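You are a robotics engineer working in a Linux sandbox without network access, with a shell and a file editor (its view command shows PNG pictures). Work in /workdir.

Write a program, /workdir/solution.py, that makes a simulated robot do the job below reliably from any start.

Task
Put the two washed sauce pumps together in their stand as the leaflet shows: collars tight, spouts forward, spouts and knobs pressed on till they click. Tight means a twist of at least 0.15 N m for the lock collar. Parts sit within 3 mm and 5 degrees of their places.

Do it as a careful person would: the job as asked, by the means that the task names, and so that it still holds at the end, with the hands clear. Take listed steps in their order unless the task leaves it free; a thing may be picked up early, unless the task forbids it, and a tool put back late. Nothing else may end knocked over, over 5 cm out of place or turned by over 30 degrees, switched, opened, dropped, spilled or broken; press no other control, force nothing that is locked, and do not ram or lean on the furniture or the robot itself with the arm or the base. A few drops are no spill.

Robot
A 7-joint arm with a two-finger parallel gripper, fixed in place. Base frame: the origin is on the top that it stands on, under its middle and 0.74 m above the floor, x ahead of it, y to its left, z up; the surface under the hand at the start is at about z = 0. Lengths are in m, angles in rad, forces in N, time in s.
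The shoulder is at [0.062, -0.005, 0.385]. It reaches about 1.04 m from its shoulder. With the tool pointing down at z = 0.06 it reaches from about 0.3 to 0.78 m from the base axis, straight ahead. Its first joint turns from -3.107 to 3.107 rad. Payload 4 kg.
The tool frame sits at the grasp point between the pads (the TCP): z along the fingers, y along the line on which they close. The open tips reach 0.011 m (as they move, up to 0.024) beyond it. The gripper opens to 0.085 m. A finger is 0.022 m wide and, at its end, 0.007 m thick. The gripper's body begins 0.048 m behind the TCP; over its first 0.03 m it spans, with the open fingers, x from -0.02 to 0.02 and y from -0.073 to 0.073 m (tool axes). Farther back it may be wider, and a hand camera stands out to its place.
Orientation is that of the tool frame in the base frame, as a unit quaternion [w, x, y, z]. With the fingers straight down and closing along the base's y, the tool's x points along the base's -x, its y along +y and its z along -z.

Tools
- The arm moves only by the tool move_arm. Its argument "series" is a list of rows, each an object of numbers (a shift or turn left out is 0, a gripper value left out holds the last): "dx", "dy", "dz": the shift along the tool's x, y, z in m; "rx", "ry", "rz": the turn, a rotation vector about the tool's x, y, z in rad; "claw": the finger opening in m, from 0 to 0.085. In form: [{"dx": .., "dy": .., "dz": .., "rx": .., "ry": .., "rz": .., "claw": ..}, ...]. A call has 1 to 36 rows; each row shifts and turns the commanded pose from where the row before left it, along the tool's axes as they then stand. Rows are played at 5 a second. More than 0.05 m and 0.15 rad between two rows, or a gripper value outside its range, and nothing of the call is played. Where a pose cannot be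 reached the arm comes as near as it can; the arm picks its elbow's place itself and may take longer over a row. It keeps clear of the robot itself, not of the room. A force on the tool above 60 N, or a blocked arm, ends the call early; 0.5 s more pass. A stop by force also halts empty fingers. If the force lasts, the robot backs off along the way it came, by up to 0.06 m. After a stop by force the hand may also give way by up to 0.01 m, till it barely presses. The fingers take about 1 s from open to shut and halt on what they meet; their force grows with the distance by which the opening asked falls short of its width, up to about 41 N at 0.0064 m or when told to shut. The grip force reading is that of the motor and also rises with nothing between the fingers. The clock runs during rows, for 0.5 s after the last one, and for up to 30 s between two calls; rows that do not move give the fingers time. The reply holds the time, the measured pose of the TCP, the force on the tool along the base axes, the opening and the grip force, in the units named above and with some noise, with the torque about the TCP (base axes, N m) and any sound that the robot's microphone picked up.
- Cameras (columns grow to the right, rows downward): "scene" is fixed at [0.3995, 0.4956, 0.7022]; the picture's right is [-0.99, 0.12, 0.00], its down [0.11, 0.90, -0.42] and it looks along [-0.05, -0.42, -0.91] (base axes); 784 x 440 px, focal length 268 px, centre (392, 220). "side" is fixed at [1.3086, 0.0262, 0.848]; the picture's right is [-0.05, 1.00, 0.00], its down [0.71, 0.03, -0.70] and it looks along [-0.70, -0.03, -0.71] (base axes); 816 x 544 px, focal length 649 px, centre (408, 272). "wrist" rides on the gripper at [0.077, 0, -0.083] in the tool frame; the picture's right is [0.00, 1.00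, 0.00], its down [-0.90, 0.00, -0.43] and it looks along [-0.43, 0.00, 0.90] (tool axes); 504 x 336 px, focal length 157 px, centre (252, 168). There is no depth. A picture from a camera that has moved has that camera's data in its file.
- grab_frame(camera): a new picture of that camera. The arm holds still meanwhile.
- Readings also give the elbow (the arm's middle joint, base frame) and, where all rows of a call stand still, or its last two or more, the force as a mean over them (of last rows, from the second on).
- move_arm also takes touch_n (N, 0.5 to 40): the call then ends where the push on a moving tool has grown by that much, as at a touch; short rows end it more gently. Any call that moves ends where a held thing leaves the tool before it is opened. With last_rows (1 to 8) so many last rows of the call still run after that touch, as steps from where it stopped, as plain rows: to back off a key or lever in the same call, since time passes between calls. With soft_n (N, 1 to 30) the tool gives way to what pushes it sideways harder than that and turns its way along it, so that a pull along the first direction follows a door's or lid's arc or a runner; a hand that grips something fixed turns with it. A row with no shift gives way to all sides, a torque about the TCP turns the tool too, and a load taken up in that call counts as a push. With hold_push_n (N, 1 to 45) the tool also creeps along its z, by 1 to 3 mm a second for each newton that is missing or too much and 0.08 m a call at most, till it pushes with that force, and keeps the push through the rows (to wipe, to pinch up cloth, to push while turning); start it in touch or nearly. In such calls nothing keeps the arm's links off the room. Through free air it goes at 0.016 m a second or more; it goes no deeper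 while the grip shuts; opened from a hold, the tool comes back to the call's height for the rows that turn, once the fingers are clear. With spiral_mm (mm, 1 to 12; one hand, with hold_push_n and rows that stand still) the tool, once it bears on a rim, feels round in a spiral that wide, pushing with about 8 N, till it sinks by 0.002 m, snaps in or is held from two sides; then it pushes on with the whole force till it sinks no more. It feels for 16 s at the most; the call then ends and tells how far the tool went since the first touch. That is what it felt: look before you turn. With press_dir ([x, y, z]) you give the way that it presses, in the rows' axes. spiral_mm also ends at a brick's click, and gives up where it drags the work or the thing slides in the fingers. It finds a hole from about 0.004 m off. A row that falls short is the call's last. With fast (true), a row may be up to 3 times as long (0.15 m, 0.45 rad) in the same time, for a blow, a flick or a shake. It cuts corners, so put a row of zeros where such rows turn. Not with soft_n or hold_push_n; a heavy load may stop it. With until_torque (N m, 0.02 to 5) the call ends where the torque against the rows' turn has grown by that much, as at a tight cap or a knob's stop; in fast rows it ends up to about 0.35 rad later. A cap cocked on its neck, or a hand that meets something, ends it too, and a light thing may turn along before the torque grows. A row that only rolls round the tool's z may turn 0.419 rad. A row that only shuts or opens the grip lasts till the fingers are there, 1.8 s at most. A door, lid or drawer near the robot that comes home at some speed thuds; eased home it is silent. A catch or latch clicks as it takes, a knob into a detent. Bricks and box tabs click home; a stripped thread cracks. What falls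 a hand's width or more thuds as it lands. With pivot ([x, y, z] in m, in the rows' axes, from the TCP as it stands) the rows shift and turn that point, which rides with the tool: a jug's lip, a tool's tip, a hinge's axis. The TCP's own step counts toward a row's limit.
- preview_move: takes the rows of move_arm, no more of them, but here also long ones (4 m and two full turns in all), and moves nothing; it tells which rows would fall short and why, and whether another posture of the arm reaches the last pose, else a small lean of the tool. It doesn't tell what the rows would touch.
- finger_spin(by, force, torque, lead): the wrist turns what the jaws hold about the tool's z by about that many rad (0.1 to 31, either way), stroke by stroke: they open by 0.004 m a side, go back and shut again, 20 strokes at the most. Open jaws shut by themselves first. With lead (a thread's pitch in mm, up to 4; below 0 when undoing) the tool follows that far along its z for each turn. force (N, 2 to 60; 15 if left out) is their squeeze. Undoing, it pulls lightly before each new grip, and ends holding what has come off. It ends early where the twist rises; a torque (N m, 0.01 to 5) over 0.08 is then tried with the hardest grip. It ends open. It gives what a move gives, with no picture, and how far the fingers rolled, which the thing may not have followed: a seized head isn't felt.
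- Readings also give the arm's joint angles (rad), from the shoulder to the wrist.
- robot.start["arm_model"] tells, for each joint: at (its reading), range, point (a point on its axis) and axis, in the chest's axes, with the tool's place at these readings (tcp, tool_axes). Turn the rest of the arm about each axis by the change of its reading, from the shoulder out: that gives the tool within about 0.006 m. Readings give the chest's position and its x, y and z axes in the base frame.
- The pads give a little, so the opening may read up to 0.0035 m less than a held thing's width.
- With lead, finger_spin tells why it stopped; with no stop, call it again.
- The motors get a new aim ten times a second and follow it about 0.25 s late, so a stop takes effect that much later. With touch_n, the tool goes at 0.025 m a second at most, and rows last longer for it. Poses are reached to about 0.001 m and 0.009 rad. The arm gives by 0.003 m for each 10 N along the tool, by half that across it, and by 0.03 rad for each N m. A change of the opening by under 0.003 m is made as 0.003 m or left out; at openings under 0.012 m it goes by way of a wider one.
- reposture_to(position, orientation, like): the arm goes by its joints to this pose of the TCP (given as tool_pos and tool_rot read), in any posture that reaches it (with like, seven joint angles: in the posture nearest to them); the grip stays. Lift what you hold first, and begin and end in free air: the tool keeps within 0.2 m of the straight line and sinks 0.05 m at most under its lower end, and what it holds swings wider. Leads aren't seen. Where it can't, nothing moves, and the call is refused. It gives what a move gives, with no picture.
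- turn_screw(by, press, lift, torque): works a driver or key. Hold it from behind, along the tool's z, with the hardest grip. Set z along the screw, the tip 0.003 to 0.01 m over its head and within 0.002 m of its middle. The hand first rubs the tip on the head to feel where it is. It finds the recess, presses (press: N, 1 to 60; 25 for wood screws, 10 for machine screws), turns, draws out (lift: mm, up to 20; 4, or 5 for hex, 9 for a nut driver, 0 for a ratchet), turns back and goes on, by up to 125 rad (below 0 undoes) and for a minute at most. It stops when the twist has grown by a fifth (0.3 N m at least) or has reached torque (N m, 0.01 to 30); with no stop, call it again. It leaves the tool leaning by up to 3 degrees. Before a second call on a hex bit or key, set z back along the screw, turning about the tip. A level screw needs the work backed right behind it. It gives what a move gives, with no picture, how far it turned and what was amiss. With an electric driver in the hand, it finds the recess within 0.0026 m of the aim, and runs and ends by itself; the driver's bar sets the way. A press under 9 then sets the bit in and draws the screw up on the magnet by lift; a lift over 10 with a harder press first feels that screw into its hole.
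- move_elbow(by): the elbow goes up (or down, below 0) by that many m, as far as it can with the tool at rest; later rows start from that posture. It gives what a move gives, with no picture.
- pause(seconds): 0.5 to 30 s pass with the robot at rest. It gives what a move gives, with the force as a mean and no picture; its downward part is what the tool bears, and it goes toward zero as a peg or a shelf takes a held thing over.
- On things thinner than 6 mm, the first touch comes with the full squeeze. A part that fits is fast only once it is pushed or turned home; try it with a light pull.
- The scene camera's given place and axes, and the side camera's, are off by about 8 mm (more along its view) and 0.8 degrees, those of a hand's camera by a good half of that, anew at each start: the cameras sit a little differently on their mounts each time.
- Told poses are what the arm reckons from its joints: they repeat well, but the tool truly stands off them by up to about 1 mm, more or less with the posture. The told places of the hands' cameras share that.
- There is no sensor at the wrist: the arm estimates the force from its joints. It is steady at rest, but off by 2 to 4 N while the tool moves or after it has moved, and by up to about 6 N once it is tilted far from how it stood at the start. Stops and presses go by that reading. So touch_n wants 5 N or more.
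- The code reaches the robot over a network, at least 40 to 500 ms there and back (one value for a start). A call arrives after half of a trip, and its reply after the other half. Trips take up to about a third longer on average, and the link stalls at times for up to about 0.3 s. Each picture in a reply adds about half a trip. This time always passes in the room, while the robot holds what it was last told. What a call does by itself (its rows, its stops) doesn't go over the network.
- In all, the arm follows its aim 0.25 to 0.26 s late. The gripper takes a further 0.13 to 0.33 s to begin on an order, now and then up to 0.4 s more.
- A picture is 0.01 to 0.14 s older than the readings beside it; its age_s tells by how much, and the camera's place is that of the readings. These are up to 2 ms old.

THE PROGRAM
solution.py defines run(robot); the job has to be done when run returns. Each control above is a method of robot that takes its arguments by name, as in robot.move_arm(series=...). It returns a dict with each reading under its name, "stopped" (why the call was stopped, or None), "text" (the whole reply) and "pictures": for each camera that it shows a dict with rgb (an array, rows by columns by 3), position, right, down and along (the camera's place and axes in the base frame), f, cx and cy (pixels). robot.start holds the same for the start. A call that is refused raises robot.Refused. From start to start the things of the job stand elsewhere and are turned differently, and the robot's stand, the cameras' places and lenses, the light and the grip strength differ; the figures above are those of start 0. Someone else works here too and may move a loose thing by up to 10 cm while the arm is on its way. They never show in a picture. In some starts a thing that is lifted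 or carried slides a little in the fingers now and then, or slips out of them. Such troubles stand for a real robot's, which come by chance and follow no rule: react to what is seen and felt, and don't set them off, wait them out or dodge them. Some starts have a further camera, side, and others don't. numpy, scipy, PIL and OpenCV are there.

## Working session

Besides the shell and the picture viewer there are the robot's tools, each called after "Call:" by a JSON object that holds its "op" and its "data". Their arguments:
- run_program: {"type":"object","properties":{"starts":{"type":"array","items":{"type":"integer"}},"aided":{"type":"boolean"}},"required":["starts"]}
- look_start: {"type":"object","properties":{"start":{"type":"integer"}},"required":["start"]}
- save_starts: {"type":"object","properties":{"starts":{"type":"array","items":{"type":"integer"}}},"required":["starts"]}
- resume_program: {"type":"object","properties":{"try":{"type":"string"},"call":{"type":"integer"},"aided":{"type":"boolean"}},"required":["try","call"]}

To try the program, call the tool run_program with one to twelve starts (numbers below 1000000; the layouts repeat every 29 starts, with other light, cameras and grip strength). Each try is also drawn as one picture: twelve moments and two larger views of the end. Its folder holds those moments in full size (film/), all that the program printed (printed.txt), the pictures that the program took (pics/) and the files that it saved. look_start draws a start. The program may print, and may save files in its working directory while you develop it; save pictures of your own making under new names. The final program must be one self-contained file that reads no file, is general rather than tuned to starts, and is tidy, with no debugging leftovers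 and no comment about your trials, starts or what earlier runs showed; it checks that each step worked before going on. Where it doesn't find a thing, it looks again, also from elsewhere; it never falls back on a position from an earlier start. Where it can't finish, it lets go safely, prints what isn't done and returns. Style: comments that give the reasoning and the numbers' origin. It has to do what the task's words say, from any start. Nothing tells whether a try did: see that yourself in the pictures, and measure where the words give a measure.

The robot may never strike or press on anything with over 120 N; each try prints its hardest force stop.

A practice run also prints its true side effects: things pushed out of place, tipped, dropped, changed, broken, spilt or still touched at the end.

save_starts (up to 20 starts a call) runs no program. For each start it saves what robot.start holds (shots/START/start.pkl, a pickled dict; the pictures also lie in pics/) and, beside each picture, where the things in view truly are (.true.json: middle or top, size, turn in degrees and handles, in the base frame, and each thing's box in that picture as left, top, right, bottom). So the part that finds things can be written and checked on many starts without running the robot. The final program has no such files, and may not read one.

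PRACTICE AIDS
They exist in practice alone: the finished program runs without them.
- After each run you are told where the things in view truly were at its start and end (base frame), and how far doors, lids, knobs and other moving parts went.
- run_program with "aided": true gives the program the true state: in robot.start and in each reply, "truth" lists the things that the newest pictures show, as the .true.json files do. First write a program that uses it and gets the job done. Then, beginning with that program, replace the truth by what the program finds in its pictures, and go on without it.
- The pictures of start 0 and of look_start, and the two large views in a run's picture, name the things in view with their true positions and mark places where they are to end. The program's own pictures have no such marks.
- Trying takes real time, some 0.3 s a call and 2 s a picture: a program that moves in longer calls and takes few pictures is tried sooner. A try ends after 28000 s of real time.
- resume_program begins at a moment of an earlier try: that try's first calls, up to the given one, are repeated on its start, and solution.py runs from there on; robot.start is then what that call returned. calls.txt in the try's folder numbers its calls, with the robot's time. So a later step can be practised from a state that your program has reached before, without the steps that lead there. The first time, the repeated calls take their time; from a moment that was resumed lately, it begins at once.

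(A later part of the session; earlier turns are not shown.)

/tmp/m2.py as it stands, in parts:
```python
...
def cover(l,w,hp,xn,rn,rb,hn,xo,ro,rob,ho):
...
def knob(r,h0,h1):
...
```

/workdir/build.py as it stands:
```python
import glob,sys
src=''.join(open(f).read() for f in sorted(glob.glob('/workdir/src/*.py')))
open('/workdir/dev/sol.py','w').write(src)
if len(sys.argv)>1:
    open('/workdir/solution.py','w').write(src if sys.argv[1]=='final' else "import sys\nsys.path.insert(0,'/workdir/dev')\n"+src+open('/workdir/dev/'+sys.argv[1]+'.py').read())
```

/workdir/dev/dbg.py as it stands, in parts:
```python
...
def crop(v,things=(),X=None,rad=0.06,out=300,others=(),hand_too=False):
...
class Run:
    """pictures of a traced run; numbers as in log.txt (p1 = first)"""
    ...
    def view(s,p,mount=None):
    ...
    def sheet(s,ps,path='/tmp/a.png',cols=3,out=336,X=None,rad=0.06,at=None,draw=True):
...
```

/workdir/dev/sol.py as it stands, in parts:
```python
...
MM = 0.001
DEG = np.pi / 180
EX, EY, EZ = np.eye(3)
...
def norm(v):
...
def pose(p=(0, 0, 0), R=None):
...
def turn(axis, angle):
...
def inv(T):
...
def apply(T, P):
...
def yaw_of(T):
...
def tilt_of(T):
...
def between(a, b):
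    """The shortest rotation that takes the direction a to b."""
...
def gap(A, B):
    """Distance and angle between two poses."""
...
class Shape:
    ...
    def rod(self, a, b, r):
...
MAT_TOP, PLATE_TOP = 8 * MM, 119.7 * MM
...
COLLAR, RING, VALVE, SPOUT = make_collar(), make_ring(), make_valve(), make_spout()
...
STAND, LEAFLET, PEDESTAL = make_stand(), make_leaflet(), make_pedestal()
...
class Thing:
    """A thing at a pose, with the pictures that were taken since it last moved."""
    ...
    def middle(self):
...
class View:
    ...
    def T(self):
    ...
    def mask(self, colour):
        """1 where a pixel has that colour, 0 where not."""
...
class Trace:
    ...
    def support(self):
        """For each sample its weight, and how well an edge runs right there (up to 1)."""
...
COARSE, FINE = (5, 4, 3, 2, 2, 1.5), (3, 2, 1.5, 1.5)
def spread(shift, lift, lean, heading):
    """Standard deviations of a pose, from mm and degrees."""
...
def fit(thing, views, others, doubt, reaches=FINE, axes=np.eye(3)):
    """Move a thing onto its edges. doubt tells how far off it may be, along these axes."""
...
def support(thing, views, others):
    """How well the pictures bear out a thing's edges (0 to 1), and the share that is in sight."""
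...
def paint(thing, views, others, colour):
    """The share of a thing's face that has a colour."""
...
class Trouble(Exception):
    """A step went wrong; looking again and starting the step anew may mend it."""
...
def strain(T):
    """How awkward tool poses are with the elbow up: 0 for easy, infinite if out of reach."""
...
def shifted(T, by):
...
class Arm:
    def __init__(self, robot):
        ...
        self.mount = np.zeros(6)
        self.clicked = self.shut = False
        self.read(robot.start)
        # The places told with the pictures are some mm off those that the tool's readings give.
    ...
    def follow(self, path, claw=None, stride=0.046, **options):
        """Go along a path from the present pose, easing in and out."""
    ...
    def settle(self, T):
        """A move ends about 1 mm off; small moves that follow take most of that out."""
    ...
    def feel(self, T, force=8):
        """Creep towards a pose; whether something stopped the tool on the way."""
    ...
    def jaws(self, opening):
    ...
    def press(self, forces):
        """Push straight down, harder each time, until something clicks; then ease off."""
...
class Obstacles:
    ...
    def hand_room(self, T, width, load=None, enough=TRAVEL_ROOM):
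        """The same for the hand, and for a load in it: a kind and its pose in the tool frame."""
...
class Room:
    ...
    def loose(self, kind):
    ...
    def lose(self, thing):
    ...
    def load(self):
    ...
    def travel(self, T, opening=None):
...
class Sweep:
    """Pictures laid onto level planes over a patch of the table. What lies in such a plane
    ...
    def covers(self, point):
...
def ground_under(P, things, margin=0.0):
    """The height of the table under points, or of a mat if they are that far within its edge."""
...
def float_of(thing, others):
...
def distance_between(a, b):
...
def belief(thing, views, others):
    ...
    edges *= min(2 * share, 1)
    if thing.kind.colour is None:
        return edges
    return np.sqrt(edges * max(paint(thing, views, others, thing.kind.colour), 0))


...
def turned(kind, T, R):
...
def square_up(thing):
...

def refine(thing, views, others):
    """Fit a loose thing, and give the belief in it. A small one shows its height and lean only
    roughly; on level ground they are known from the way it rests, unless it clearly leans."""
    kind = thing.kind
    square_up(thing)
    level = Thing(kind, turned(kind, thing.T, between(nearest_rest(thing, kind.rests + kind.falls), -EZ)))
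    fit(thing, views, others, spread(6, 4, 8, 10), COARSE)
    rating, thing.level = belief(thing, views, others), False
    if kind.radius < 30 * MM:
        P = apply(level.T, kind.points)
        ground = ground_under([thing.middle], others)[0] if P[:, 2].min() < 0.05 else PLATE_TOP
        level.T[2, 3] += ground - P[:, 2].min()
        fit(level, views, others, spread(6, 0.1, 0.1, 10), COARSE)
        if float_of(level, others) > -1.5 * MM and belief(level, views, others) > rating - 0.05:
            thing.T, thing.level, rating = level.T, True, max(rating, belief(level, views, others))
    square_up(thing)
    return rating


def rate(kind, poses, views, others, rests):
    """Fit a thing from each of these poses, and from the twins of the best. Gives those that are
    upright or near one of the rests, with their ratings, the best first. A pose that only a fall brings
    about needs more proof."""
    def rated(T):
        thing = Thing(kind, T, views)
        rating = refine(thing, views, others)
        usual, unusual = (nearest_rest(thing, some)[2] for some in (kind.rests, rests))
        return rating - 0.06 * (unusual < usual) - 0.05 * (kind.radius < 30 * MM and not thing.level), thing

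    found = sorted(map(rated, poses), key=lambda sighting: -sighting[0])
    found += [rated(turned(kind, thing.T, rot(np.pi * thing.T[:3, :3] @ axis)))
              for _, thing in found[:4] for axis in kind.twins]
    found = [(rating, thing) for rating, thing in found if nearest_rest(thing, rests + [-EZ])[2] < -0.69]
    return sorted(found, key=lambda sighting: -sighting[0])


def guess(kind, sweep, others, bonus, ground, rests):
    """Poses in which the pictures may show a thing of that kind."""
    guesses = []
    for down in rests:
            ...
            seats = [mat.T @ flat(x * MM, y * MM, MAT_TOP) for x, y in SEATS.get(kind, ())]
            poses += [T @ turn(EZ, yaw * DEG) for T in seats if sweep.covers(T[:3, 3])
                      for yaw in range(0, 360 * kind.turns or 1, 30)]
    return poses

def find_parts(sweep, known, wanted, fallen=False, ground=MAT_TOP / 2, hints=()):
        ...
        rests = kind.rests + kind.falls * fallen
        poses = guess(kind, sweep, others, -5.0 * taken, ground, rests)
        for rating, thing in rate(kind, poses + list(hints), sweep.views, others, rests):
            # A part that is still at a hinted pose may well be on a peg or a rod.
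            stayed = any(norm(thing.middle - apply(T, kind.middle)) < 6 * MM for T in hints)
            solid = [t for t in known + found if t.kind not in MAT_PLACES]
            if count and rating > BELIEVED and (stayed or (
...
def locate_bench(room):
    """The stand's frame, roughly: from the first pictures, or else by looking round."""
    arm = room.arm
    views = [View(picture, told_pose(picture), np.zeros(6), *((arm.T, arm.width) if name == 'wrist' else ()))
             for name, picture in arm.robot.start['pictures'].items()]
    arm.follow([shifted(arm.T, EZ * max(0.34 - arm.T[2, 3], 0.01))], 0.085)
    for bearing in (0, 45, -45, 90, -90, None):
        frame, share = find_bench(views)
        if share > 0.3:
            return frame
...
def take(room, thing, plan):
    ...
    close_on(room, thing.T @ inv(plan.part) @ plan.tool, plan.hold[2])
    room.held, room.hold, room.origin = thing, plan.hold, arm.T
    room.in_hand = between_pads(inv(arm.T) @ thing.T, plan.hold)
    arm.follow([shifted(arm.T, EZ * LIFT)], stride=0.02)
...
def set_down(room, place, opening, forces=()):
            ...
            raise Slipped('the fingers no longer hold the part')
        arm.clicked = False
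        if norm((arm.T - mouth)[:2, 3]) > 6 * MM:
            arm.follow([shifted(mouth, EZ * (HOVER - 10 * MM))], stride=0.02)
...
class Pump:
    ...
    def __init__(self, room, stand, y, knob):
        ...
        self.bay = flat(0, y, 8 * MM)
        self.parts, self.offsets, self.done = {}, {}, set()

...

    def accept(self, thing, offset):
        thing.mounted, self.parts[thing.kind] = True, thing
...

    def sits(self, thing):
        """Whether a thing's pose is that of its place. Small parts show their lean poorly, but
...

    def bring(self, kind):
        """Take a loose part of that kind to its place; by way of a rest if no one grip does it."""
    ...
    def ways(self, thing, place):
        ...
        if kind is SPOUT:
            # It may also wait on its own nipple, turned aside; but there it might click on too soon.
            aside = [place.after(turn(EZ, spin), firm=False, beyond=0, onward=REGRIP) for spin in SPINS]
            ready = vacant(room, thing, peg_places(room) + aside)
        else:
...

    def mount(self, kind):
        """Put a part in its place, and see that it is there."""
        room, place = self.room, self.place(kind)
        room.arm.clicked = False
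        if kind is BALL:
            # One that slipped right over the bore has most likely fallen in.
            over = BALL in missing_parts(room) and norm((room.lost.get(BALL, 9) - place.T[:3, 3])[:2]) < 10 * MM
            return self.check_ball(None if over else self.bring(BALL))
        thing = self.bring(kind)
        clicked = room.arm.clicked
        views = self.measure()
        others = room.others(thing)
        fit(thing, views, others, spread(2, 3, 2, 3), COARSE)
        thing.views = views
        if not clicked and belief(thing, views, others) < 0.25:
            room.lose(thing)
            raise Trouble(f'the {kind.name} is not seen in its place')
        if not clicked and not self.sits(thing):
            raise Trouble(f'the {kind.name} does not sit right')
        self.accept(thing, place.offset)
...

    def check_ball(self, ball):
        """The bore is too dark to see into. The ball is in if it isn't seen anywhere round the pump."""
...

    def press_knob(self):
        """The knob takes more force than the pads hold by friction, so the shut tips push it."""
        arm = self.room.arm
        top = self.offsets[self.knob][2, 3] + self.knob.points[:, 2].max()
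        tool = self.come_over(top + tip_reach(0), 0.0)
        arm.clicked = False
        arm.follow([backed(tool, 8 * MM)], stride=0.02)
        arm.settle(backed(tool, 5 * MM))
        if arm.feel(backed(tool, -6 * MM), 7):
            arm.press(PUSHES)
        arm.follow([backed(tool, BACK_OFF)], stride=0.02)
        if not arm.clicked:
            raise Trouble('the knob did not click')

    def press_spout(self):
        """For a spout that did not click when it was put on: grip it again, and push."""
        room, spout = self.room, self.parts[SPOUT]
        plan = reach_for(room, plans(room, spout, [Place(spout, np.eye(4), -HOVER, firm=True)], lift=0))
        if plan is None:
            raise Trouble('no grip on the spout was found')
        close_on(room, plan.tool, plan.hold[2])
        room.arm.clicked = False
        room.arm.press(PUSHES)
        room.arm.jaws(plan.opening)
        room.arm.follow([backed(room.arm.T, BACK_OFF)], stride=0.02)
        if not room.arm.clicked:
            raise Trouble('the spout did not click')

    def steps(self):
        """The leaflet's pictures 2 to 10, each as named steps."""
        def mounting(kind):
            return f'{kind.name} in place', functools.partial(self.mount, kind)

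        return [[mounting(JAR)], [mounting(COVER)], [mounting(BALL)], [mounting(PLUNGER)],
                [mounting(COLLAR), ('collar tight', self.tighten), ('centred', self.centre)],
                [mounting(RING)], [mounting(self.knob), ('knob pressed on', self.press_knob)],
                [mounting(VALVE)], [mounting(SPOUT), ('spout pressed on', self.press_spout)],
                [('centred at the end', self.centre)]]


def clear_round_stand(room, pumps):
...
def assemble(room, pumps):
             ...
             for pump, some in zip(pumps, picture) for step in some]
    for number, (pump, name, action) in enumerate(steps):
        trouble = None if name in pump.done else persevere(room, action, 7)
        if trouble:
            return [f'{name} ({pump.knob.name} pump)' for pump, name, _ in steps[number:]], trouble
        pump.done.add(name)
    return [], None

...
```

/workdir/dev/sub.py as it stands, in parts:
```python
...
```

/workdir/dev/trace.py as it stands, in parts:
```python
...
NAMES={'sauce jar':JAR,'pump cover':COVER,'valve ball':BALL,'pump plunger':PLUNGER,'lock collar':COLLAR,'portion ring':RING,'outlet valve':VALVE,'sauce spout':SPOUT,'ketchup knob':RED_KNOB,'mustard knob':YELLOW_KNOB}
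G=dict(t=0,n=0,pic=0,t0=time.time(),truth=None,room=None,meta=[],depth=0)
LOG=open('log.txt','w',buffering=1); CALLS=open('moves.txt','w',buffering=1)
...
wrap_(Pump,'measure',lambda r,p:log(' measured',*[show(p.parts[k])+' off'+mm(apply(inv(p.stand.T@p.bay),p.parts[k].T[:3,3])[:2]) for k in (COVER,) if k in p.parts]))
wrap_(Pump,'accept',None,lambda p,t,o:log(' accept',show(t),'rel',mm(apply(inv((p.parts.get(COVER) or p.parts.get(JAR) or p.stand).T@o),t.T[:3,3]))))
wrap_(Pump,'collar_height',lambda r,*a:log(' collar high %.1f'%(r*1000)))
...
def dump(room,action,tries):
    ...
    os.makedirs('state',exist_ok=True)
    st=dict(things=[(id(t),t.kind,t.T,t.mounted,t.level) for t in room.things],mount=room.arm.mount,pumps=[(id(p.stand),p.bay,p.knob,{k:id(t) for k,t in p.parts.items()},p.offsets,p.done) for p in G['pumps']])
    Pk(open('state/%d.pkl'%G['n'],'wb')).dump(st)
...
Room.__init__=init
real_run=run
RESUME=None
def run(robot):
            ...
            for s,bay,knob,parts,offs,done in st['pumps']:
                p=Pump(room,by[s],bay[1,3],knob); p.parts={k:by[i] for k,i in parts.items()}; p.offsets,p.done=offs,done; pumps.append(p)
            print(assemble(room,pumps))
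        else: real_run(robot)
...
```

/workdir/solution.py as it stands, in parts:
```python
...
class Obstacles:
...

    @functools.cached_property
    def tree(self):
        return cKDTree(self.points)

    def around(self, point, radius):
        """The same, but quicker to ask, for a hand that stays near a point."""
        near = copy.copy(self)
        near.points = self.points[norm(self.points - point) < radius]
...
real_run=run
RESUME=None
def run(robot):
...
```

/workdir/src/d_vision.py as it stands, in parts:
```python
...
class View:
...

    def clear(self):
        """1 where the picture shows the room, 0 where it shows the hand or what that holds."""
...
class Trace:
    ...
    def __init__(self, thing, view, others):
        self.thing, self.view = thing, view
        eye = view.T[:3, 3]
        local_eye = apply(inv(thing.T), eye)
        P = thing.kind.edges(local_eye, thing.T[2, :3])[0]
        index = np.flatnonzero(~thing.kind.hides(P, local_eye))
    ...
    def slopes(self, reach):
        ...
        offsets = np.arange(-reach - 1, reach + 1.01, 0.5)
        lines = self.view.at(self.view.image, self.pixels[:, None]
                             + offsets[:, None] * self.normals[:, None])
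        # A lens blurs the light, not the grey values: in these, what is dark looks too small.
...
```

```bash
cd /workdir && cat > /tmp/e.py <<'E'
import sys; sys.path.insert(0,'/workdir/dev')
from sub import *
f='g_find'
sub(f,'''    if thing.kind.colour is None:
        return edges
''','''    if thing.kind.colour is None:
        # Steel and white plastic mirror a little of a mat, but are never mostly green.
        return edges * min(2 - 2 * paint(thing, views, others, 'green'), 1)
''')
between(f,'def refine(','def rate(','''def refine(thing, views, others):
    """Fit a loose thing, and give the belief in it. A small or thin one shows its height and lean
    only roughly; they are known from the way it rests, unless it clearly leans on something."""
    kind, planar = thing.kind, spread(6, 0.1, 0.1, 10)
    square_up(thing)
    level = Thing(kind, thing.T)
    fit(thing, views, others, spread(6, 4, 8, 10), COARSE)
    rating, thing.level = belief(thing, views, others), False
    if kind.radius < 30 * MM:
        level.T = turned(kind, level.T, between(nearest_rest(level, kind.rests + kind.falls), -EZ))
        P = apply(level.T, kind.points)
        ground = ground_under([thing.middle], others)[0] if P[:, 2].min() < 0.05 else PLATE_TOP
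        level.T[2, 3] += ground - P[:, 2].min()
        fit(level, views, others, planar, COARSE)
    elif kind is SPOUT and tilt_of(level.T) > 60 * DEG and level.middle[2] < 0.05:
        for _ in range(2):
            lay_down(level, others)
            fit(level, views, others, planar, COARSE)
    elif kind is SPOUT:
        fit(level, views, others, spread(1.5, 1, 1, 5), COARSE)
    else:
        level = None
    if level and float_of(level, others) > -1.5 * MM and belief(level, views, others) > rating - 0.05:
        thing.T, thing.level, rating = level.T, True, max(rating, belief(level, views, others))
    square_up(thing)
    return rating


def swivelled(kind, seat, views, others):
    """The pose on a seat that the pictures bear out best; a spout may point any way there."""
    if kind is not SPOUT or tilt_of(seat) > 10 * DEG:
        return seat
    things = [Thing(kind, seat @ turn(EZ, angle * DEG)) for angle in range(0, 360, 10)]
    for thing in things:
        fit(thing, views, others, spread(1, 0.7, 0.5, 6), (4, 2))
    return max(things, key=lambda thing: belief(thing, views, others)).T


''')
sub(f,'''            poses += [T @ turn(EZ, yaw * DEG) for T in seats if sweep.covers(T[:3, 3])
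                      for yaw in range(0, 360 * kind.turns or 1, 30)]
''','''            poses += [swivelled(kind, T, sweep.views, others) for T in seats if sweep.covers(T[:3, 3])]
''')
sub(f,'''        poses = guess(kind, sweep, others, -5.0 * taken, ground, rests)
        for rating, thing in rate(kind, poses + list(hints), sweep.views, others, rests):
            # A part that is still at a hinted pose may well be on a peg or a rod.
            stayed = any(norm(thing.middle - apply(T, kind.middle)) < 6 * MM for T in hints)
''','''        hinted = [swivelled(kind, T, sweep.views, others) for T in hints]
        poses = guess(kind, sweep, others, -5.0 * taken, ground, rests)
        for rating, thing in rate(kind, poses + hinted, sweep.views, others, rests):
            # A part that is still at a hinted pose may well be on a peg or a rod.
            stayed = any(norm(thing.middle - apply(T, kind.middle)) < 6 * MM for T in hinted)
''')
E
python3 /tmp/e.py; python3 build.py; cd dev; cat > /tmp/q.py <<'E'
import sys; sys.path.insert(0,'/workdir/dev')
from t22 import *
import sol
ims=[];lab=[]
r0=sol.rate; LAST=[None]
def rate(*a): LAST[0]=r0(*a); return LAST[0]
sol.rate=rate
for name,V,sp,others,tr in sightings():
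    t0=time.time()
    frame=[t for t in others if t.kind is STAND][0].T; c=apply(inv(frame),sp.middle)[:2]
    sw=Sweep(V,frame,c-0.14,c+0.14,2*MM)
    f=find_parts(sw,others,{SPOUT:1},False,MAT_TOP/2,[sp.T])
    if f:
        t=f[0]; ph=[r for r,x in LAST[0] if norm(x.middle-t.middle)>0.012 or gap(x.T,t.T)[1]>0.4]
        print(name,'%.2f'%LAST[0][0][0],'phantom %.2f'%max(ph,default=0),t.level,show(t),np.round((t.middle-tr)*1000,1) if tr is not None else '','%.1fs'%(time.time()-t0))
        if tilt_of(t.T)<1: ims.append(crop(V[1],[t],t.middle,0.06,330,others)); lab.append(name)
    else: print(name,'NONE',[('%.2f'%r,show(x)) for r,x in LAST[0][:2]])
montage(ims[:12],4,'/tmp/a.png',labels=lab[:12])
R=Run('026_start124'); V=[R.view(p) for p in (183,184,185,186)]; others=R.things(186)
frame=[t for t in others if t.kind is STAND][0].T; c=apply(inv(frame),(0.48,-0.24,0))[:2]
f=find_parts(Sweep(V,frame,c-0.22,c+0.22,2*MM),others,{SPOUT:1},True); print([('%.2f'%r,show(x)) for r,x in LAST[0][:3]])
V=[R.view(p) for p in range(187,197)]
f=find_parts(Sweep(V,frame,*BENCH,3*MM),others,{SPOUT:1},True); print([('%.2f'%r,show(x)) for r,x in LAST[0][:3]])
E
python3 /tmp/q.py
```

```text
020 p117 0.57 phantom 0.17 True spout [245.3 170.9  38.5] yaw 45.3 tilt 1.2  4.5s
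020 p123 0.63 phantom 0.37 True spout [292.5 360.7  13.1] yaw 163.7 tilt 107.7 [-0.5 -0.3  0.1] 1.9s
020 p128 0.61 phantom 0.37 True spout [562.4  50.2 151.9] yaw -11.2 tilt 0.8 [-1.6  0.2 -0.1] 2.9s
rt3 p142 0.54 phantom 0.25 True spout [284.4 133.1  37.2] yaw 44.7 tilt 1.3 [ 0.4  0.1 -2.8] 4.3s
rt3 p148 0.54 phantom 0.27 True spout [212.2 301.5  13.1] yaw 59.2 tilt 107.7  2.4s
rt3 p153 0.62 phantom 0.35 True spout [562.7  56.4 152.4] yaw 2.2 tilt 2.4  2.7s
024 p105 0.48 phantom 0.25 True spout [248.5  97.4  39.1] yaw 44.2 tilt 0.4 [-0.5 -0.6 -0.9] 4.5s
024 p145 0.50 phantom 0.19 True spout [248.3  97.5  38.9] yaw 44.3 tilt 0.3 [-0.7 -0.5 -1.1] 4.5s
024 p155 0.57 phantom 0.33 True spout [213.  318.5  13.1] yaw -175.3 tilt 107.7  1.7s
124 p147 0.56 phantom 0.28 True spout [724.3 275.5  13.1] yaw -141.3 tilt 107.7 [ 1.3 -1.5  0.1] 3.5s
124 p152 0.63 phantom 0.21 True spout [667.6 284.5  39.4] yaw 45.3 tilt 2.0 [-0.4 -0.5  0.4] 4.4s
124 p158 0.54 phantom 0.31 True spout [816.5 228.4  13.1] yaw 88.7 tilt 107.7  1.7s
124 p164 0.55 phantom 0.33 True spout [816.2 228.3  13.1] yaw 88.7 tilt 107.7  1.8s
124 p170 0.56 phantom 0.32 True spout [816.1 228.3  13.1] yaw 88.7 tilt 107.7  1.8s
124 p175 0.54 phantom 0.26 True spout [ 397.9 -334.8   21.1] yaw 108.4 tilt 107.7  1.8s
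124 p181 0.55 phantom 0.23 True spout [ 398.4 -334.5   21.1] yaw 107.8 tilt 107.7  1.9s
121 p145 0.53 phantom 0.32 True spout [650.1 113.6  13.1] yaw -50.6 tilt 107.7 [1.1 1.6 0.1] 2.1s
121 p150 0.55 phantom 0.22 True spout [384.2 202.9  21.1] yaw -10.3 tilt 107.7 [0.2 1.9 0.1] 2.0s
121 p155 0.55 phantom 0.26 True spout [666.3 -42.4 150.3] yaw 10.7 tilt 3.2 [-1.7  0.6 -1.7] 3.0s
121 p161 0.61 phantom 0.22 True spout [667.9 -43.2 151.1] yaw 10.7 tilt 6.9  3.2s
121 p183 0.57 phantom 0.29 True spout [341.5 397.1  13.1] yaw 105.6 tilt 107.7  1.8s
[('0.47', 'spout [ 431.5 -262.5   21.1] yaw 129.8 tilt 107.7'), ('0.22', 'spout [ 426.8 -257.1   21.1] yaw -47.1 tilt 107.8'), ('0.16', 'spout [ 469.3 -291.6   20.3] yaw 45.8 tilt 108.5')]
[('0.47', 'spout [ 431.2 -262.2   21.1] yaw 129.9 tilt 107.7'), ('0.25', 'spout [825.3  17.9  10.8] yaw -136.8 tilt 101.8'), ('0.25', 'spout [759.4 -47.9  11.1] yaw 48.2 tilt 102.3')]
```

View /tmp/a.png

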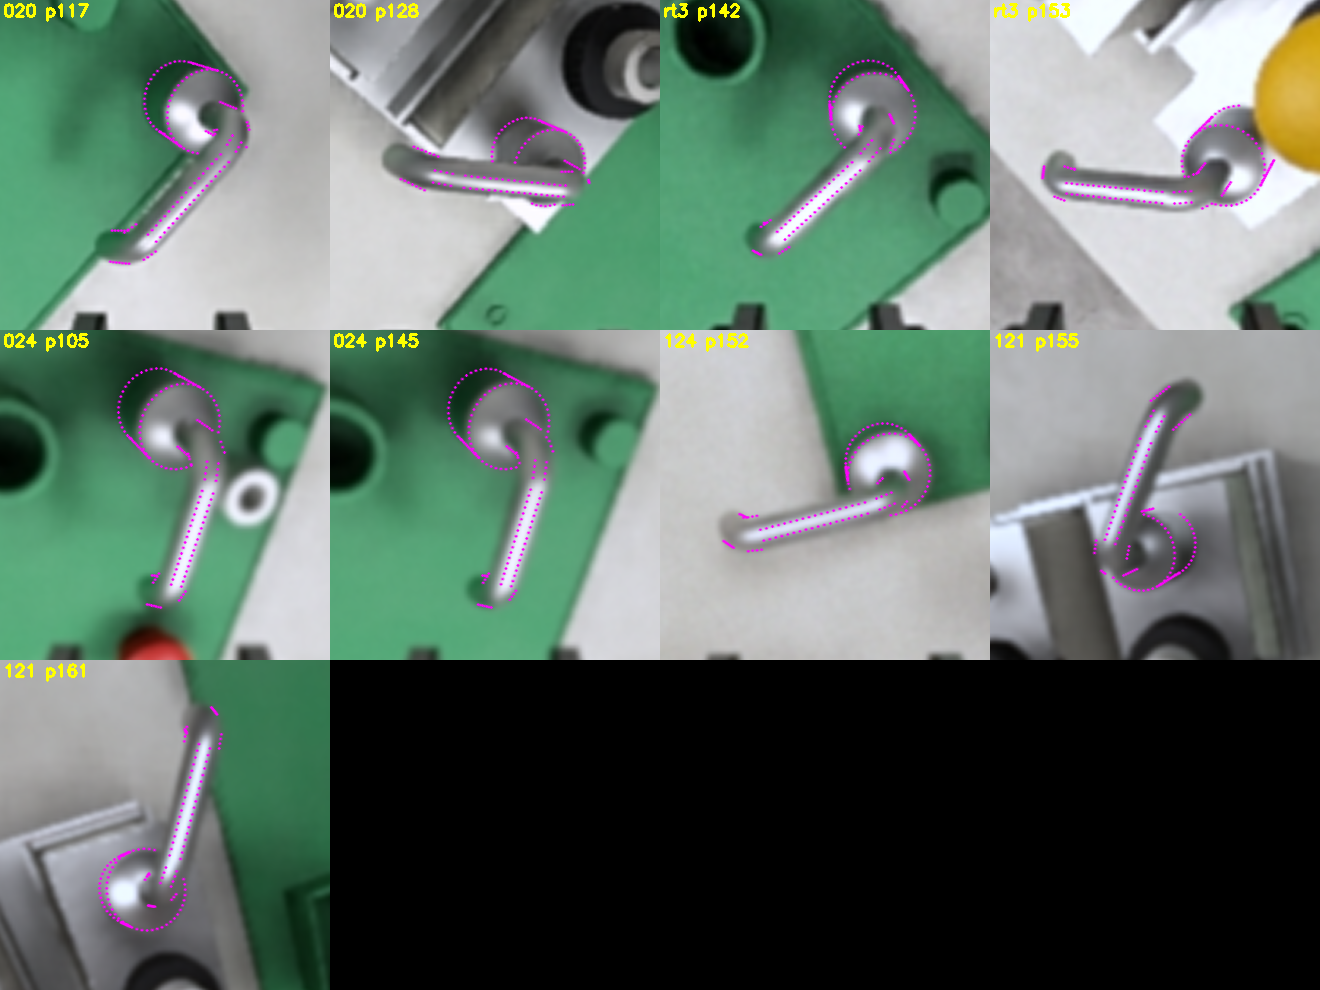

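```bash
cd /workdir && cat > /tmp/e.py <<'E'
import sys; sys.path.insert(0,'/workdir/dev')
from sub import *
f='k_job'
sub(f,"self.parts, self.offsets, self.done = {}, {}, set()","self.parts, self.offsets = {}, {}")
between(f,'    def sits(','    def bring(','''    def seat_of(self, thing):
        """Where a mounted thing sits in its host's frame; a spout may still point aside."""
        place = self.place(thing.kind)
        return place.offset @ turn(EZ, yaw_of(inv(place.T) @ thing.T) * (thing.kind is SPOUT))

    def sits(self, thing):
        """Whether a thing's pose is that of its place. Small parts show their lean poorly, but
        can't lean much without standing high."""
        kind, T = thing.kind, self.place(thing.kind).host.T @ self.seat_of(thing)
        askew = min(gap(T @ like, thing.T)[1] for like in likenesses(kind)) if kind.turns else tilt_of(thing.T)
        allowed = 8 * DEG if kind is SPOUT else max(4 * DEG, 4 * MM / kind.radius)
        return norm(thing.middle - apply(T, kind.middle)) < 5 * MM and askew < allowed

    def lost_within(self, kind, radius):
        """Whether a part of that kind went missing so near over its place."""
        room = self.room
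        return (kind in missing_parts(room) and kind in room.lost
                and norm((room.lost[kind] - self.place(kind).T[:3, 3])[:2]) < radius)

    def choose(self, kind):
        """The loose part to take next. One that went missing is looked for first, lest it be in the way."""
        room, place = self.room, self.place(kind)
        if kind in missing_parts(room):
            try:
                hunt(room, kind, [place.T])
            except Trouble:
                if not room.loose(kind) or self.lost_within(kind, 0.05):
                    raise
        return min(room.loose(kind), key=lambda t: t.failures + norm(t.middle - place.T[:3, 3])
                   - 9 * (distance_between(t, place.host) < 5 * MM))

''')
sub(f,'''            # It may also wait on its own nipple, turned aside; but there it might click on too soon.
            aside = [place.after(turn(EZ, spin), firm=False, beyond=0, onward=REGRIP) for spin in SPINS]
''','''            # It may also go onto its nipple turned aside, where there is room for any grip.
            aside = [place.after(turn(EZ, angle * DEG), firm=False, beyond=0) for angle in range(-75, 76, 15)]
''')
between(f,'    def mount(','    def check_ball(','''    def mount(self, kind):
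        """Put a part in its place, and see that it is there."""
        room = self.room
        if kind is BALL:
            # One that slipped right over the bore has most likely fallen in.
            return self.check_ball(None if self.lost_within(BALL, 10 * MM) else self.bring(BALL))
        thing = self.bring(kind)
        views, others = self.measure(), room.others(thing)
        thing.T, thing.views = swivelled(kind, thing.T, views, others), views
        fit(thing, views, others, spread(2, 3, 2, 3), COARSE)
        if not (room.arm.clicked and kind in (SPOUT, self.knob)):
            if belief(thing, views, others) < 0.25:
                room.lose(thing)
                raise Trouble(f'the {kind.name} is not seen in its place')
            if not self.sits(thing):
                raise Trouble(f'the {kind.name} does not sit right')
        self.accept(thing)

''')
between(f,'    def accept(','    def seat_of(','''    def accept(self, thing, offset=None):
        """Count a part as mounted; from now on it goes with the cover."""
        offset = self.seat_of(thing) if offset is None else offset
        thing.mounted, self.parts[thing.kind] = True, thing
        if thing.kind is COVER:
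            self.offsets[JAR] = inv(offset)
        elif thing.kind is not JAR:
            self.offsets[thing.kind] = offset
            thing.T = self.parts[COVER].T @ offset

''')
between(f,'    def press_knob(','    def steps(','''    def press_knob(self):
        """The knob takes more force than the pads hold by friction, so the shut tips push it."""
        arm = self.room.arm
        if not arm.clicked:
            top = self.offsets[self.knob][2, 3] + self.knob.points[:, 2].max()
            tool = self.come_over(top + tip_reach(0), 0.0)
            arm.follow([backed(tool, 8 * MM)], stride=0.02)
            arm.settle(backed(tool, 5 * MM))
            if arm.feel(backed(tool, -6 * MM), 7):
                arm.press(PUSHES)
            arm.follow([backed(tool, BACK_OFF)], stride=0.02)
        if not arm.clicked:
            raise Trouble('the knob did not click')

    def finish_spout(self):
        """Unless the spout went on forward and clicked: take it by its tube, turn it and push."""
        room, arm, spout = self.room, self.room.arm, self.parts[SPOUT]
        place = dataclasses.replace(self.place(SPOUT), entry=-HOVER, play=0)

        def swing(plan):
            axis, angle = pose(place.T[:3, 3]), yaw_of(inv(spout.T) @ place.T)
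            return [axis @ turn(EZ, a) @ inv(axis) @ plan.tool for a in np.linspace(0, angle, 10)]

        def free(plan):
            obstacles = room.obstacles(spout)
            return all(np.isfinite(strain(T)) and obstacles.hand_room(T, plan.hold[2]) > MM for T in swing(plan))

        def done():
            return arm.clicked and abs(yaw_of(self.offsets[SPOUT])) < 3.5 * DEG

        if done():
            return
        plan = reach_for(room, filter(free, itertools.islice(plans(room, spout, [place], 0), 40)))
        if plan is None:
            raise Trouble('no grip on the spout was found')
        try:
            close_on(room, plan.tool, plan.hold[2])
            arm.follow(swing(plan))
            arm.settle(swing(plan)[-1])
            arm.press(PUSHES)
        finally:
            arm.jaws(plan.release)
            arm.follow([backed(arm.T, BACK_OFF)], stride=0.02)
            views = self.measure()
            spout.T = swivelled(SPOUT, spout.T, views, room.others(spout))
            self.accept(spout)
        if not done():
            raise Trouble('the spout is not forward and clicked on')

''')
sub(f,"('spout pressed on', self.press_spout)","('spout forward and pressed on', self.finish_spout)")
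sub(f,'''        trouble = None if name in pump.done else persevere(room, action, 7)
''','''        trouble = persevere(room, action, 7)
''')
sub(f,'''        pump.done.add(name)
''','')
sub(f,"for number, (pump, name, action) in enumerate(steps):","for number, (_, _, action) in enumerate(steps):")
f='j_handle'
sub(f,"        arm.clicked = False\n","")
sub(f,"    room.held, room.hold, room.origin = thing, plan.hold, arm.T\n","    room.held, room.hold, room.origin, arm.clicked = thing, plan.hold, arm.T, False\n")
sub(f,'''    arm = room.arm
    room.travel(shifted(room.origin, EZ * LIFT))
''','''    arm = room.arm
    # It may be part way into a bore or onto a rod, and has to come straight up out of that.
    for _ in range(4):
        if room.obstacles().hand_room(arm.T, arm.width, room.load()) < 10 * MM and arm.T[2, 3] < 0.3:
            arm.follow([shifted(arm.T, EZ * 0.03)], stride=0.02)
    room.travel(shifted(room.origin, EZ * LIFT))
''')
sub('e_arm','''        self.clicked = self.shut = False
''','''        # Whether a click was heard since a part was last taken, and whether the fingers are told shut.
        self.clicked = self.shut = False
''')
t='/workdir/dev/trace.py'
sub(t,"wrap_(Pump,'accept',None,lambda p,t,o:log(' accept',show(t),'rel',mm(apply(inv((p.parts.get(COVER) or p.parts.get(JAR) or p.stand).T@o),t.T[:3,3]))))",
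 "wrap_(Pump,'accept',None,lambda p,t,o=None:log(' accept',show(t),'rel',mm(apply(inv(p.place(t.kind).T),t.T[:3,3])),'%.1f'%(yaw_of(inv(p.place(t.kind).T)@t.T)/DEG) if t.kind.turns else '','b%.2f'%belief(t,t.views,p.room.others(t)) if t.views else ''))")
sub(t,"p.offsets,p.done) for p in G['pumps']])","p.offsets,set(G['done'])) for p in G['pumps']])")
sub(t,"p.offsets,p.done=offs,done; pumps.append(p)","p.offsets=offs; pumps.append(p); G['skip']=G.get('skip',set())|{d if isinstance(d,tuple) else (knob.name,d) for d in done}")
sub(t,"room=None,meta=[]","done=set(),room=None,meta=[]")
sub(t,"real_run=run","""steps0=Pump.steps
def steps(p):
    def noted(name,action):
        def f(): action(); G['done'].add((p.knob.name,name))
        f.__name__=name+' '+p.knob.name[:3]; return f
    return [[(n,noted(n,a)) for n,a in some if (p.knob.name,n) not in G.get('skip',())] for some in steps0(p)]
Pump.steps=steps
real_run=run""")
sub(t,"            print(assemble(room,pumps))","            G['done']|=G['skip']; print(assemble(room,pumps))")
E
python3 /tmp/e.py; python3 build.py trace; grep -n "ball" runs/026_start121/log.txt
```

```text
50: 223  389 p43 == mount ball real 344
51: 231  404 p45  seen ball [537.1 89.4 8.0] y-180 t0.0 err[0.1 0.4 -1.0] b0.73
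53: 241  422 p46  took ball [537.0 89.5 8.0] y120 t20.0 err[0.1 0.5 -1.0] moved [-0.0 0.0 -0.0] w16.8
55: 244  428 p47  inhand ball [603.3 -84.4 179.7] y60 t0.3 err[0.4 0.6 -0.3] d [-0.1 -0.0 0.1] [ 0.  0. -0.] s0.51
60: 256  446 p49  accept ball [0.0 0.1 8.5] y0 t0.0 rel [-360.9 490.4 -33.8]
61: 256  446 p49 == mount ball real 388
62: 264  460 p51 !! inspect the ball is no longer where it was
63: 264  460 p51 RECOVER the ball is no longer where it was
64: 280  483 p55  hunted ['ball [336.2 20.3 16.0] y-180 t0.0 err[-2.8 -1.7 -1.0]']
65: 288  495 p57 !! inspect the ball is no longer where it was
66: 288  495 p57 RECOVER the ball is no longer where it was
67: 304  518 p61  hunted ['ball [336.8 20.0 16.0] y-180 t0.0 err[-2.2 -2.0 -1.0]']
68: 312  529 p63  seen ball [334.5 21.6 10.3] y-180 t0.0 err[-4.5 -0.4 -6.7] b0.47
78: 348  588 p69  seen ball [338.3 21.7 16.0] y-180 t0.0 err[-0.7 -0.3 -1.0] b0.64
80: 358  605 p70  took ball [338.4 21.9 16.0] y-150 t0.0 err[-0.6 -0.0 -1.0] moved [0.1 0.2 0.0] w16.8
82: 361  611 p71  inhand ball [536.9 -16.8 178.7] y60 t0.2 err[-0.0 0.2 -0.3] d [-0.3 0.0 0.0] [ 0. -0. -0.] s0.49
87: 374  629 p73  accept ball [0.0 0.1 8.5] y0 t0.0 rel [-369.9 390.6 -31.2]
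```

```bash
cd /workdir/dev; sed -n 68,79p ../runs/026_start121/log.txt; cat > /tmp/q.py <<'E'
import sys; sys.path.insert(0,'/workdir/dev')
from dbg import *
R=Run('026_start121')
R.sheet([50,51,52,53,62,63,68,69],X=(0.339,0.022,0.017),rad=0.05,cols=4,out=330)
for ps in ((50,51),(62,63),(68,69)):
    V=[R.view(p) for p in ps]; T=R.things(ps[0]); b=[t for t in T if t.kind is BALL and not t.mounted][0]; o=[t for t in T if t is not b]
    for z in (0,1):
        t=Thing(BALL,pose(np.array((0.339,0.022,0.0165))-BALL.middle) if z else b.T); r=refine(t,V,o); print(ps,show(t),r,support(t,V,o),paint(t,V,o,'blue'),t.level)
E
python3 /tmp/q.py
```

```text
 312  529 p63  seen ball [334.5 21.6 10.3] y-180 t0.0 err[-4.5 -0.4 -6.7] b0.47
 312  529 p63  no plan
 312  529 p63 MAKE ROOM
 320  541 p65  seen plunger [356.2 53.9 74.7] y-82 t0.5 err[-0.0 0.1 -2.4] b0.55
 322  545 p65  plan 1.5 w12 lean 15/15 open 34/24 -> jar mat
 330  557 p66  took plunger [356.3 53.8 74.5] y-97 t0.1 err[0.2 -0.0 -2.5] moved [0.1 -0.0 -0.2] w12.0
 330  557 p66  way 33 foot [51, 136, 156, 155, 155, 156, 156, 111, 43]
 333  564 p67  inhand plunger [835.0 -133.4 110.3] y165 t0.3 err[-1.3 -0.3 -1.8] d [-1.2 -0.0 -0.2] [ 0.  -0.4 -0. ] s0.43
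 333  564 p67  aim mouth [0.0 0.0 0.0] seat [0.0 0.0 0.0]
 338  572 p67  short -1.9 off [0.8 -0.0]
 348  588 p69  seen ball [338.3 21.7 16.0] y-180 t0.0 err[-0.7 -0.3 -1.0] b0.64
 350  592 p69  plan 1.0 w17 lean 0/0 open 39/29 -> cover
(50, 51) ball [333.4  19.4  16. ] yaw -180.0 tilt 0.0 0.3328049171172697 (np.float64(0.14083260842769776), 1.0) 0.7105082869529724 True
(50, 51) ball [337.4  17.4  16. ] yaw -180.0 tilt 0.0 0.3630771731420062 (np.float64(0.14033185571618662), 1.0) 0.7839893102645874 True
(62, 63) ball [335.1  18.1  16. ] yaw -180.0 tilt 0.0 0.343150229289425 (np.float64(0.14296202585088735), 1.0) 0.7554050087928772 True
(62, 63) ball [336.1  17.9  16. ] yaw -180.0 tilt 0.0 0.3596215327474398 (np.float64(0.16300932446514327), 1.0) 0.7690502405166626 True
(68, 69) ball [335.2  20.5   9.7] yaw -180.0 tilt 0.0 0.48885518287985535 (np.float64(0.251745404266767), 1.0) 0.9026984572410583 False
(68, 69) ball [338.5  21.7  16. ] yaw -180.0 tilt 0.0 0.6513363367594721 (np.float64(0.4194323985668981), 1.0) 1.000067949295044 True
```

View /tmp/a.png

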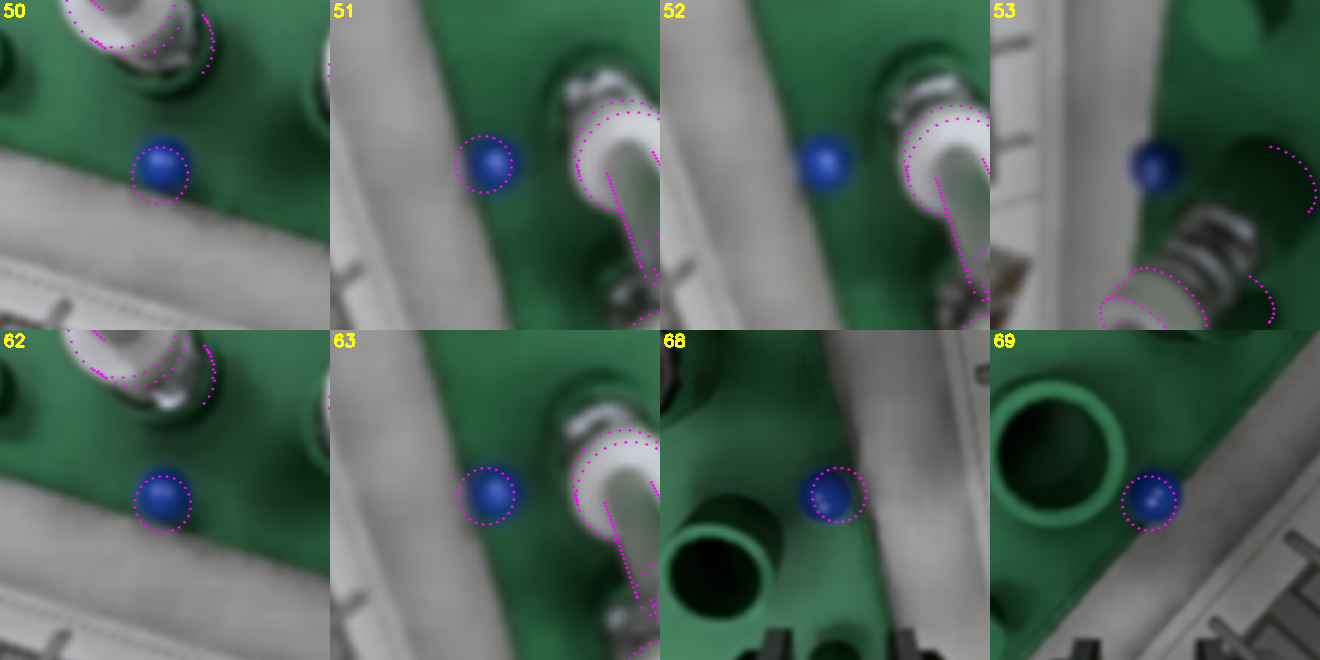

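```bash
cd /workdir/dev; cat > /tmp/q.py <<'E'
import sys; sys.path.insert(0,'/workdir/dev')
from t22 import *
import sol
def blue(v,mode):
    r,g,b=cv2.split(v.image); d=np.maximum(b-np.maximum(r,g),0)
    x={1:d,2:200*d/(b+20),3:100+d,4:100+120*d/(b+20)}[mode]
    w=copy.copy(v); w.image=np.dstack([x]*3); w.masks={'blue':v.mask('blue')}; return w
rng=np.random.default_rng(0)
for name,V,sp,others,tr in sightings('ball',('019','020','021_start3','021_start4','024','026_start124','026_start121')):
    if tr is None: continue
    out=[]
    for mode in range(5):
        W=[blue(v,mode) for v in V] if mode else V; E=[];B=[]
        for d in ((3,0),(-3,0),(0,3),(0,-3)):
            t=Thing(BALL,pose(tr+np.r_[d,0]*MM-BALL.middle)); B.append(refine(t,W,others)); E.append(norm((t.middle-tr)[:2])*1000)
        out.append('%.1f %.2f/%.2f'%(max(E),min(B),belief(t,V,others)))
    print(name,' | '.join(out))
E
python3 /tmp/q.py
```

```text
019 p50 0.4 0.80/0.80 | 1.3 0.74/0.76 | 0.9 0.81/0.79 | 0.9 0.80/0.80 | 0.6 0.81/0.80
019 p56 0.3 0.80/0.80 | 2.2 0.76/0.75 | 0.9 0.82/0.79 | 0.7 0.81/0.80 | 0.4 0.81/0.80
019 p59 0.9 0.78/0.78 | 2.3 0.76/0.72 | 1.3 0.82/0.78 | 1.0 0.81/0.77 | 1.0 0.82/0.78
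019 p62 0.3 0.78/0.78 | 2.0 0.77/0.75 | 0.8 0.82/0.78 | 0.5 0.81/0.78 | 0.4 0.81/0.78
019 p65 0.2 0.79/0.79 | 1.8 0.75/0.65 | 0.8 0.82/0.78 | 0.8 0.81/0.79 | 0.4 0.81/0.79
019 p68 0.2 0.79/0.79 | 1.9 0.77/0.72 | 0.8 0.82/0.78 | 0.6 0.81/0.78 | 0.3 0.82/0.79
019 p71 0.4 0.79/0.79 | 2.0 0.75/0.70 | 1.0 0.82/0.78 | 1.0 0.81/0.78 | 0.5 0.82/0.79
019 p74 0.4 0.79/0.79 | 2.2 0.77/0.74 | 1.0 0.82/0.79 | 0.9 0.81/0.79 | 0.5 0.81/0.78
020 p41 0.5 0.80/0.80 | 1.0 0.78/0.77 | 0.9 0.82/0.80 | 1.0 0.81/0.80 | 0.6 0.81/0.80
020 p47 0.3 0.80/0.80 | 1.9 0.73/0.67 | 1.0 0.81/0.77 | 0.8 0.80/0.78 | 0.6 0.81/0.80
rt3 p52 0.5 0.80/0.80 | 2.4 0.74/0.71 | 1.2 0.82/0.79 | 1.2 0.80/0.79 | 0.6 0.81/0.80
rt3 p58 0.2 0.82/0.82 | 1.6 0.73/0.78 | 1.3 0.78/0.79 | 1.0 0.79/0.81 | 0.4 0.81/0.82
rt4 p52 1.6 0.76/0.76 | 2.9 0.49/0.61 | 2.2 0.71/0.70 | 2.9 0.77/0.70 | 2.0 0.78/0.75
rt4 p59 4.5 0.35/0.38 | 2.1 0.58/0.52 | 1.5 0.75/0.64 | 1.0 0.81/0.67 | 0.7 0.81/0.67
024 p55 1.5 0.76/0.76 | 3.7 0.49/0.60 | 3.0 0.68/0.68 | 2.8 0.74/0.66 | 2.4 0.76/0.72
024 p61 2.8 0.44/0.67 | 1.9 0.63/0.64 | 1.4 0.78/0.66 | 0.8 0.81/0.67 | 0.5 0.81/0.67
124 p63 0.2 0.79/0.79 | 2.7 0.54/0.49 | 1.9 0.73/0.71 | 1.8 0.76/0.69 | 1.2 0.78/0.77
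124 p69 0.7 0.78/0.78 | 2.6 0.62/0.70 | 1.5 0.80/0.75 | 2.4 0.80/0.64 | 1.3 0.80/0.77
121 p45 3.3 0.45/0.45 | 2.0 0.54/0.47 | 2.0 0.79/0.71 | 2.0 0.76/0.68 | 0.8 0.80/0.73
121 p51 6.1 0.32/0.31 | 3.2 0.50/0.59 | 0.7 0.81/0.64 | 0.9 0.79/0.64 | 0.5 0.80/0.65
121 p57 6.1 0.33/0.33 | 2.6 0.57/0.57 | 0.7 0.81/0.63 | 0.8 0.79/0.63 | 0.6 0.80/0.64
121 p63 5.9 0.32/0.30 | 3.2 0.51/0.54 | 0.5 0.81/0.63 | 0.8 0.79/0.62 | 0.4 0.79/0.63
121 p69 3.9 0.51/0.52 | 2.5 0.61/0.56 | 0.9 0.81/0.64 | 0.4 0.80/0.65 | 0.3 0.81/0.65
```

```bash
cd /workdir && cat > /tmp/e.py <<'E'
import sys; sys.path.insert(0,'/workdir/dev')
from sub import *
f='d_vision'
sub(f,'''    def clear(self):''','''    @functools.cached_property
    def blueness(self):
        """The picture with all that is not blue made one even grey."""
        red, green, blue = cv2.split(self.image)
        return np.dstack([100 + 120 * np.maximum(blue - np.maximum(red, green), 0) / (blue + 20)] * 3)

    def clear(self):''')
sub(f,'''        self.thing, self.view = thing, view
''','''        self.thing, self.view = thing, view
        # In the shade the blue ball is as dark as a mat, and any edge near it would draw its fit.
        self.image = view.blueness if thing.kind is BALL else view.image
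''')
sub(f,"self.view.at(self.view.image, self.pixels[:, None]\n                             + offsets","self.view.at(self.image, self.pixels[:, None] + offsets")
sub(f,"self.view.at(self.view.image, self.pixels","self.view.at(self.image, self.pixels")
E
python3 /tmp/e.py; python3 build.py trace; grep -n "self.image" src/d_vision.py
sed -i "s#^RESUME=None#RESUME='/workdir/runs/026_start121/state/858.pkl'#" solution.py; ls runs/026_start121/state | sort -n | tr '\n' ' '; sed -n 858,860p runs/026_start121/calls.txt
```

```text
50:        self.image = balanced(cv2.GaussianBlur(np.asarray(picture['rgb'], np.float32), (0, 0), 0.6))
51:        self.size = np.array(self.image.shape[1::-1])
84:            hue, strength, light = cv2.split(cv2.cvtColor(self.image, cv2.COLOR_RGB2HSV))
97:        red, green, blue = cv2.split(self.image)
124:        self.image = view.blueness if thing.kind is BALL else view.image
156:        lines = self.view.at(self.image, self.pixels[:, None] + offsets[:, None] * self.normals[:, None])
194:        ends = self.view.at(self.image, self.pixels[:, None] + np.stack([step, -step], 1))
61.pkl 89.pkl 123.pkl 155.pkl 189.pkl 223.pkl 256.pkl 374.pkl 409.pkl 444.pkl 484.pkl 497.pkl 530.pkl 546.pkl 564.pkl 596.pkl 630.pkl 682.pkl 695.pkl 735.pkl 747.pkl 788.pkl 858.pkl 858 1522.4 s grab_frame
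859 1523.1 s preview_move
860 1525.2 s move_arm
```

```bash
cd /workdir && python3 build.py trace && grep -n "^RESUME" solution.py
```

```text
2811:RESUME=None
```

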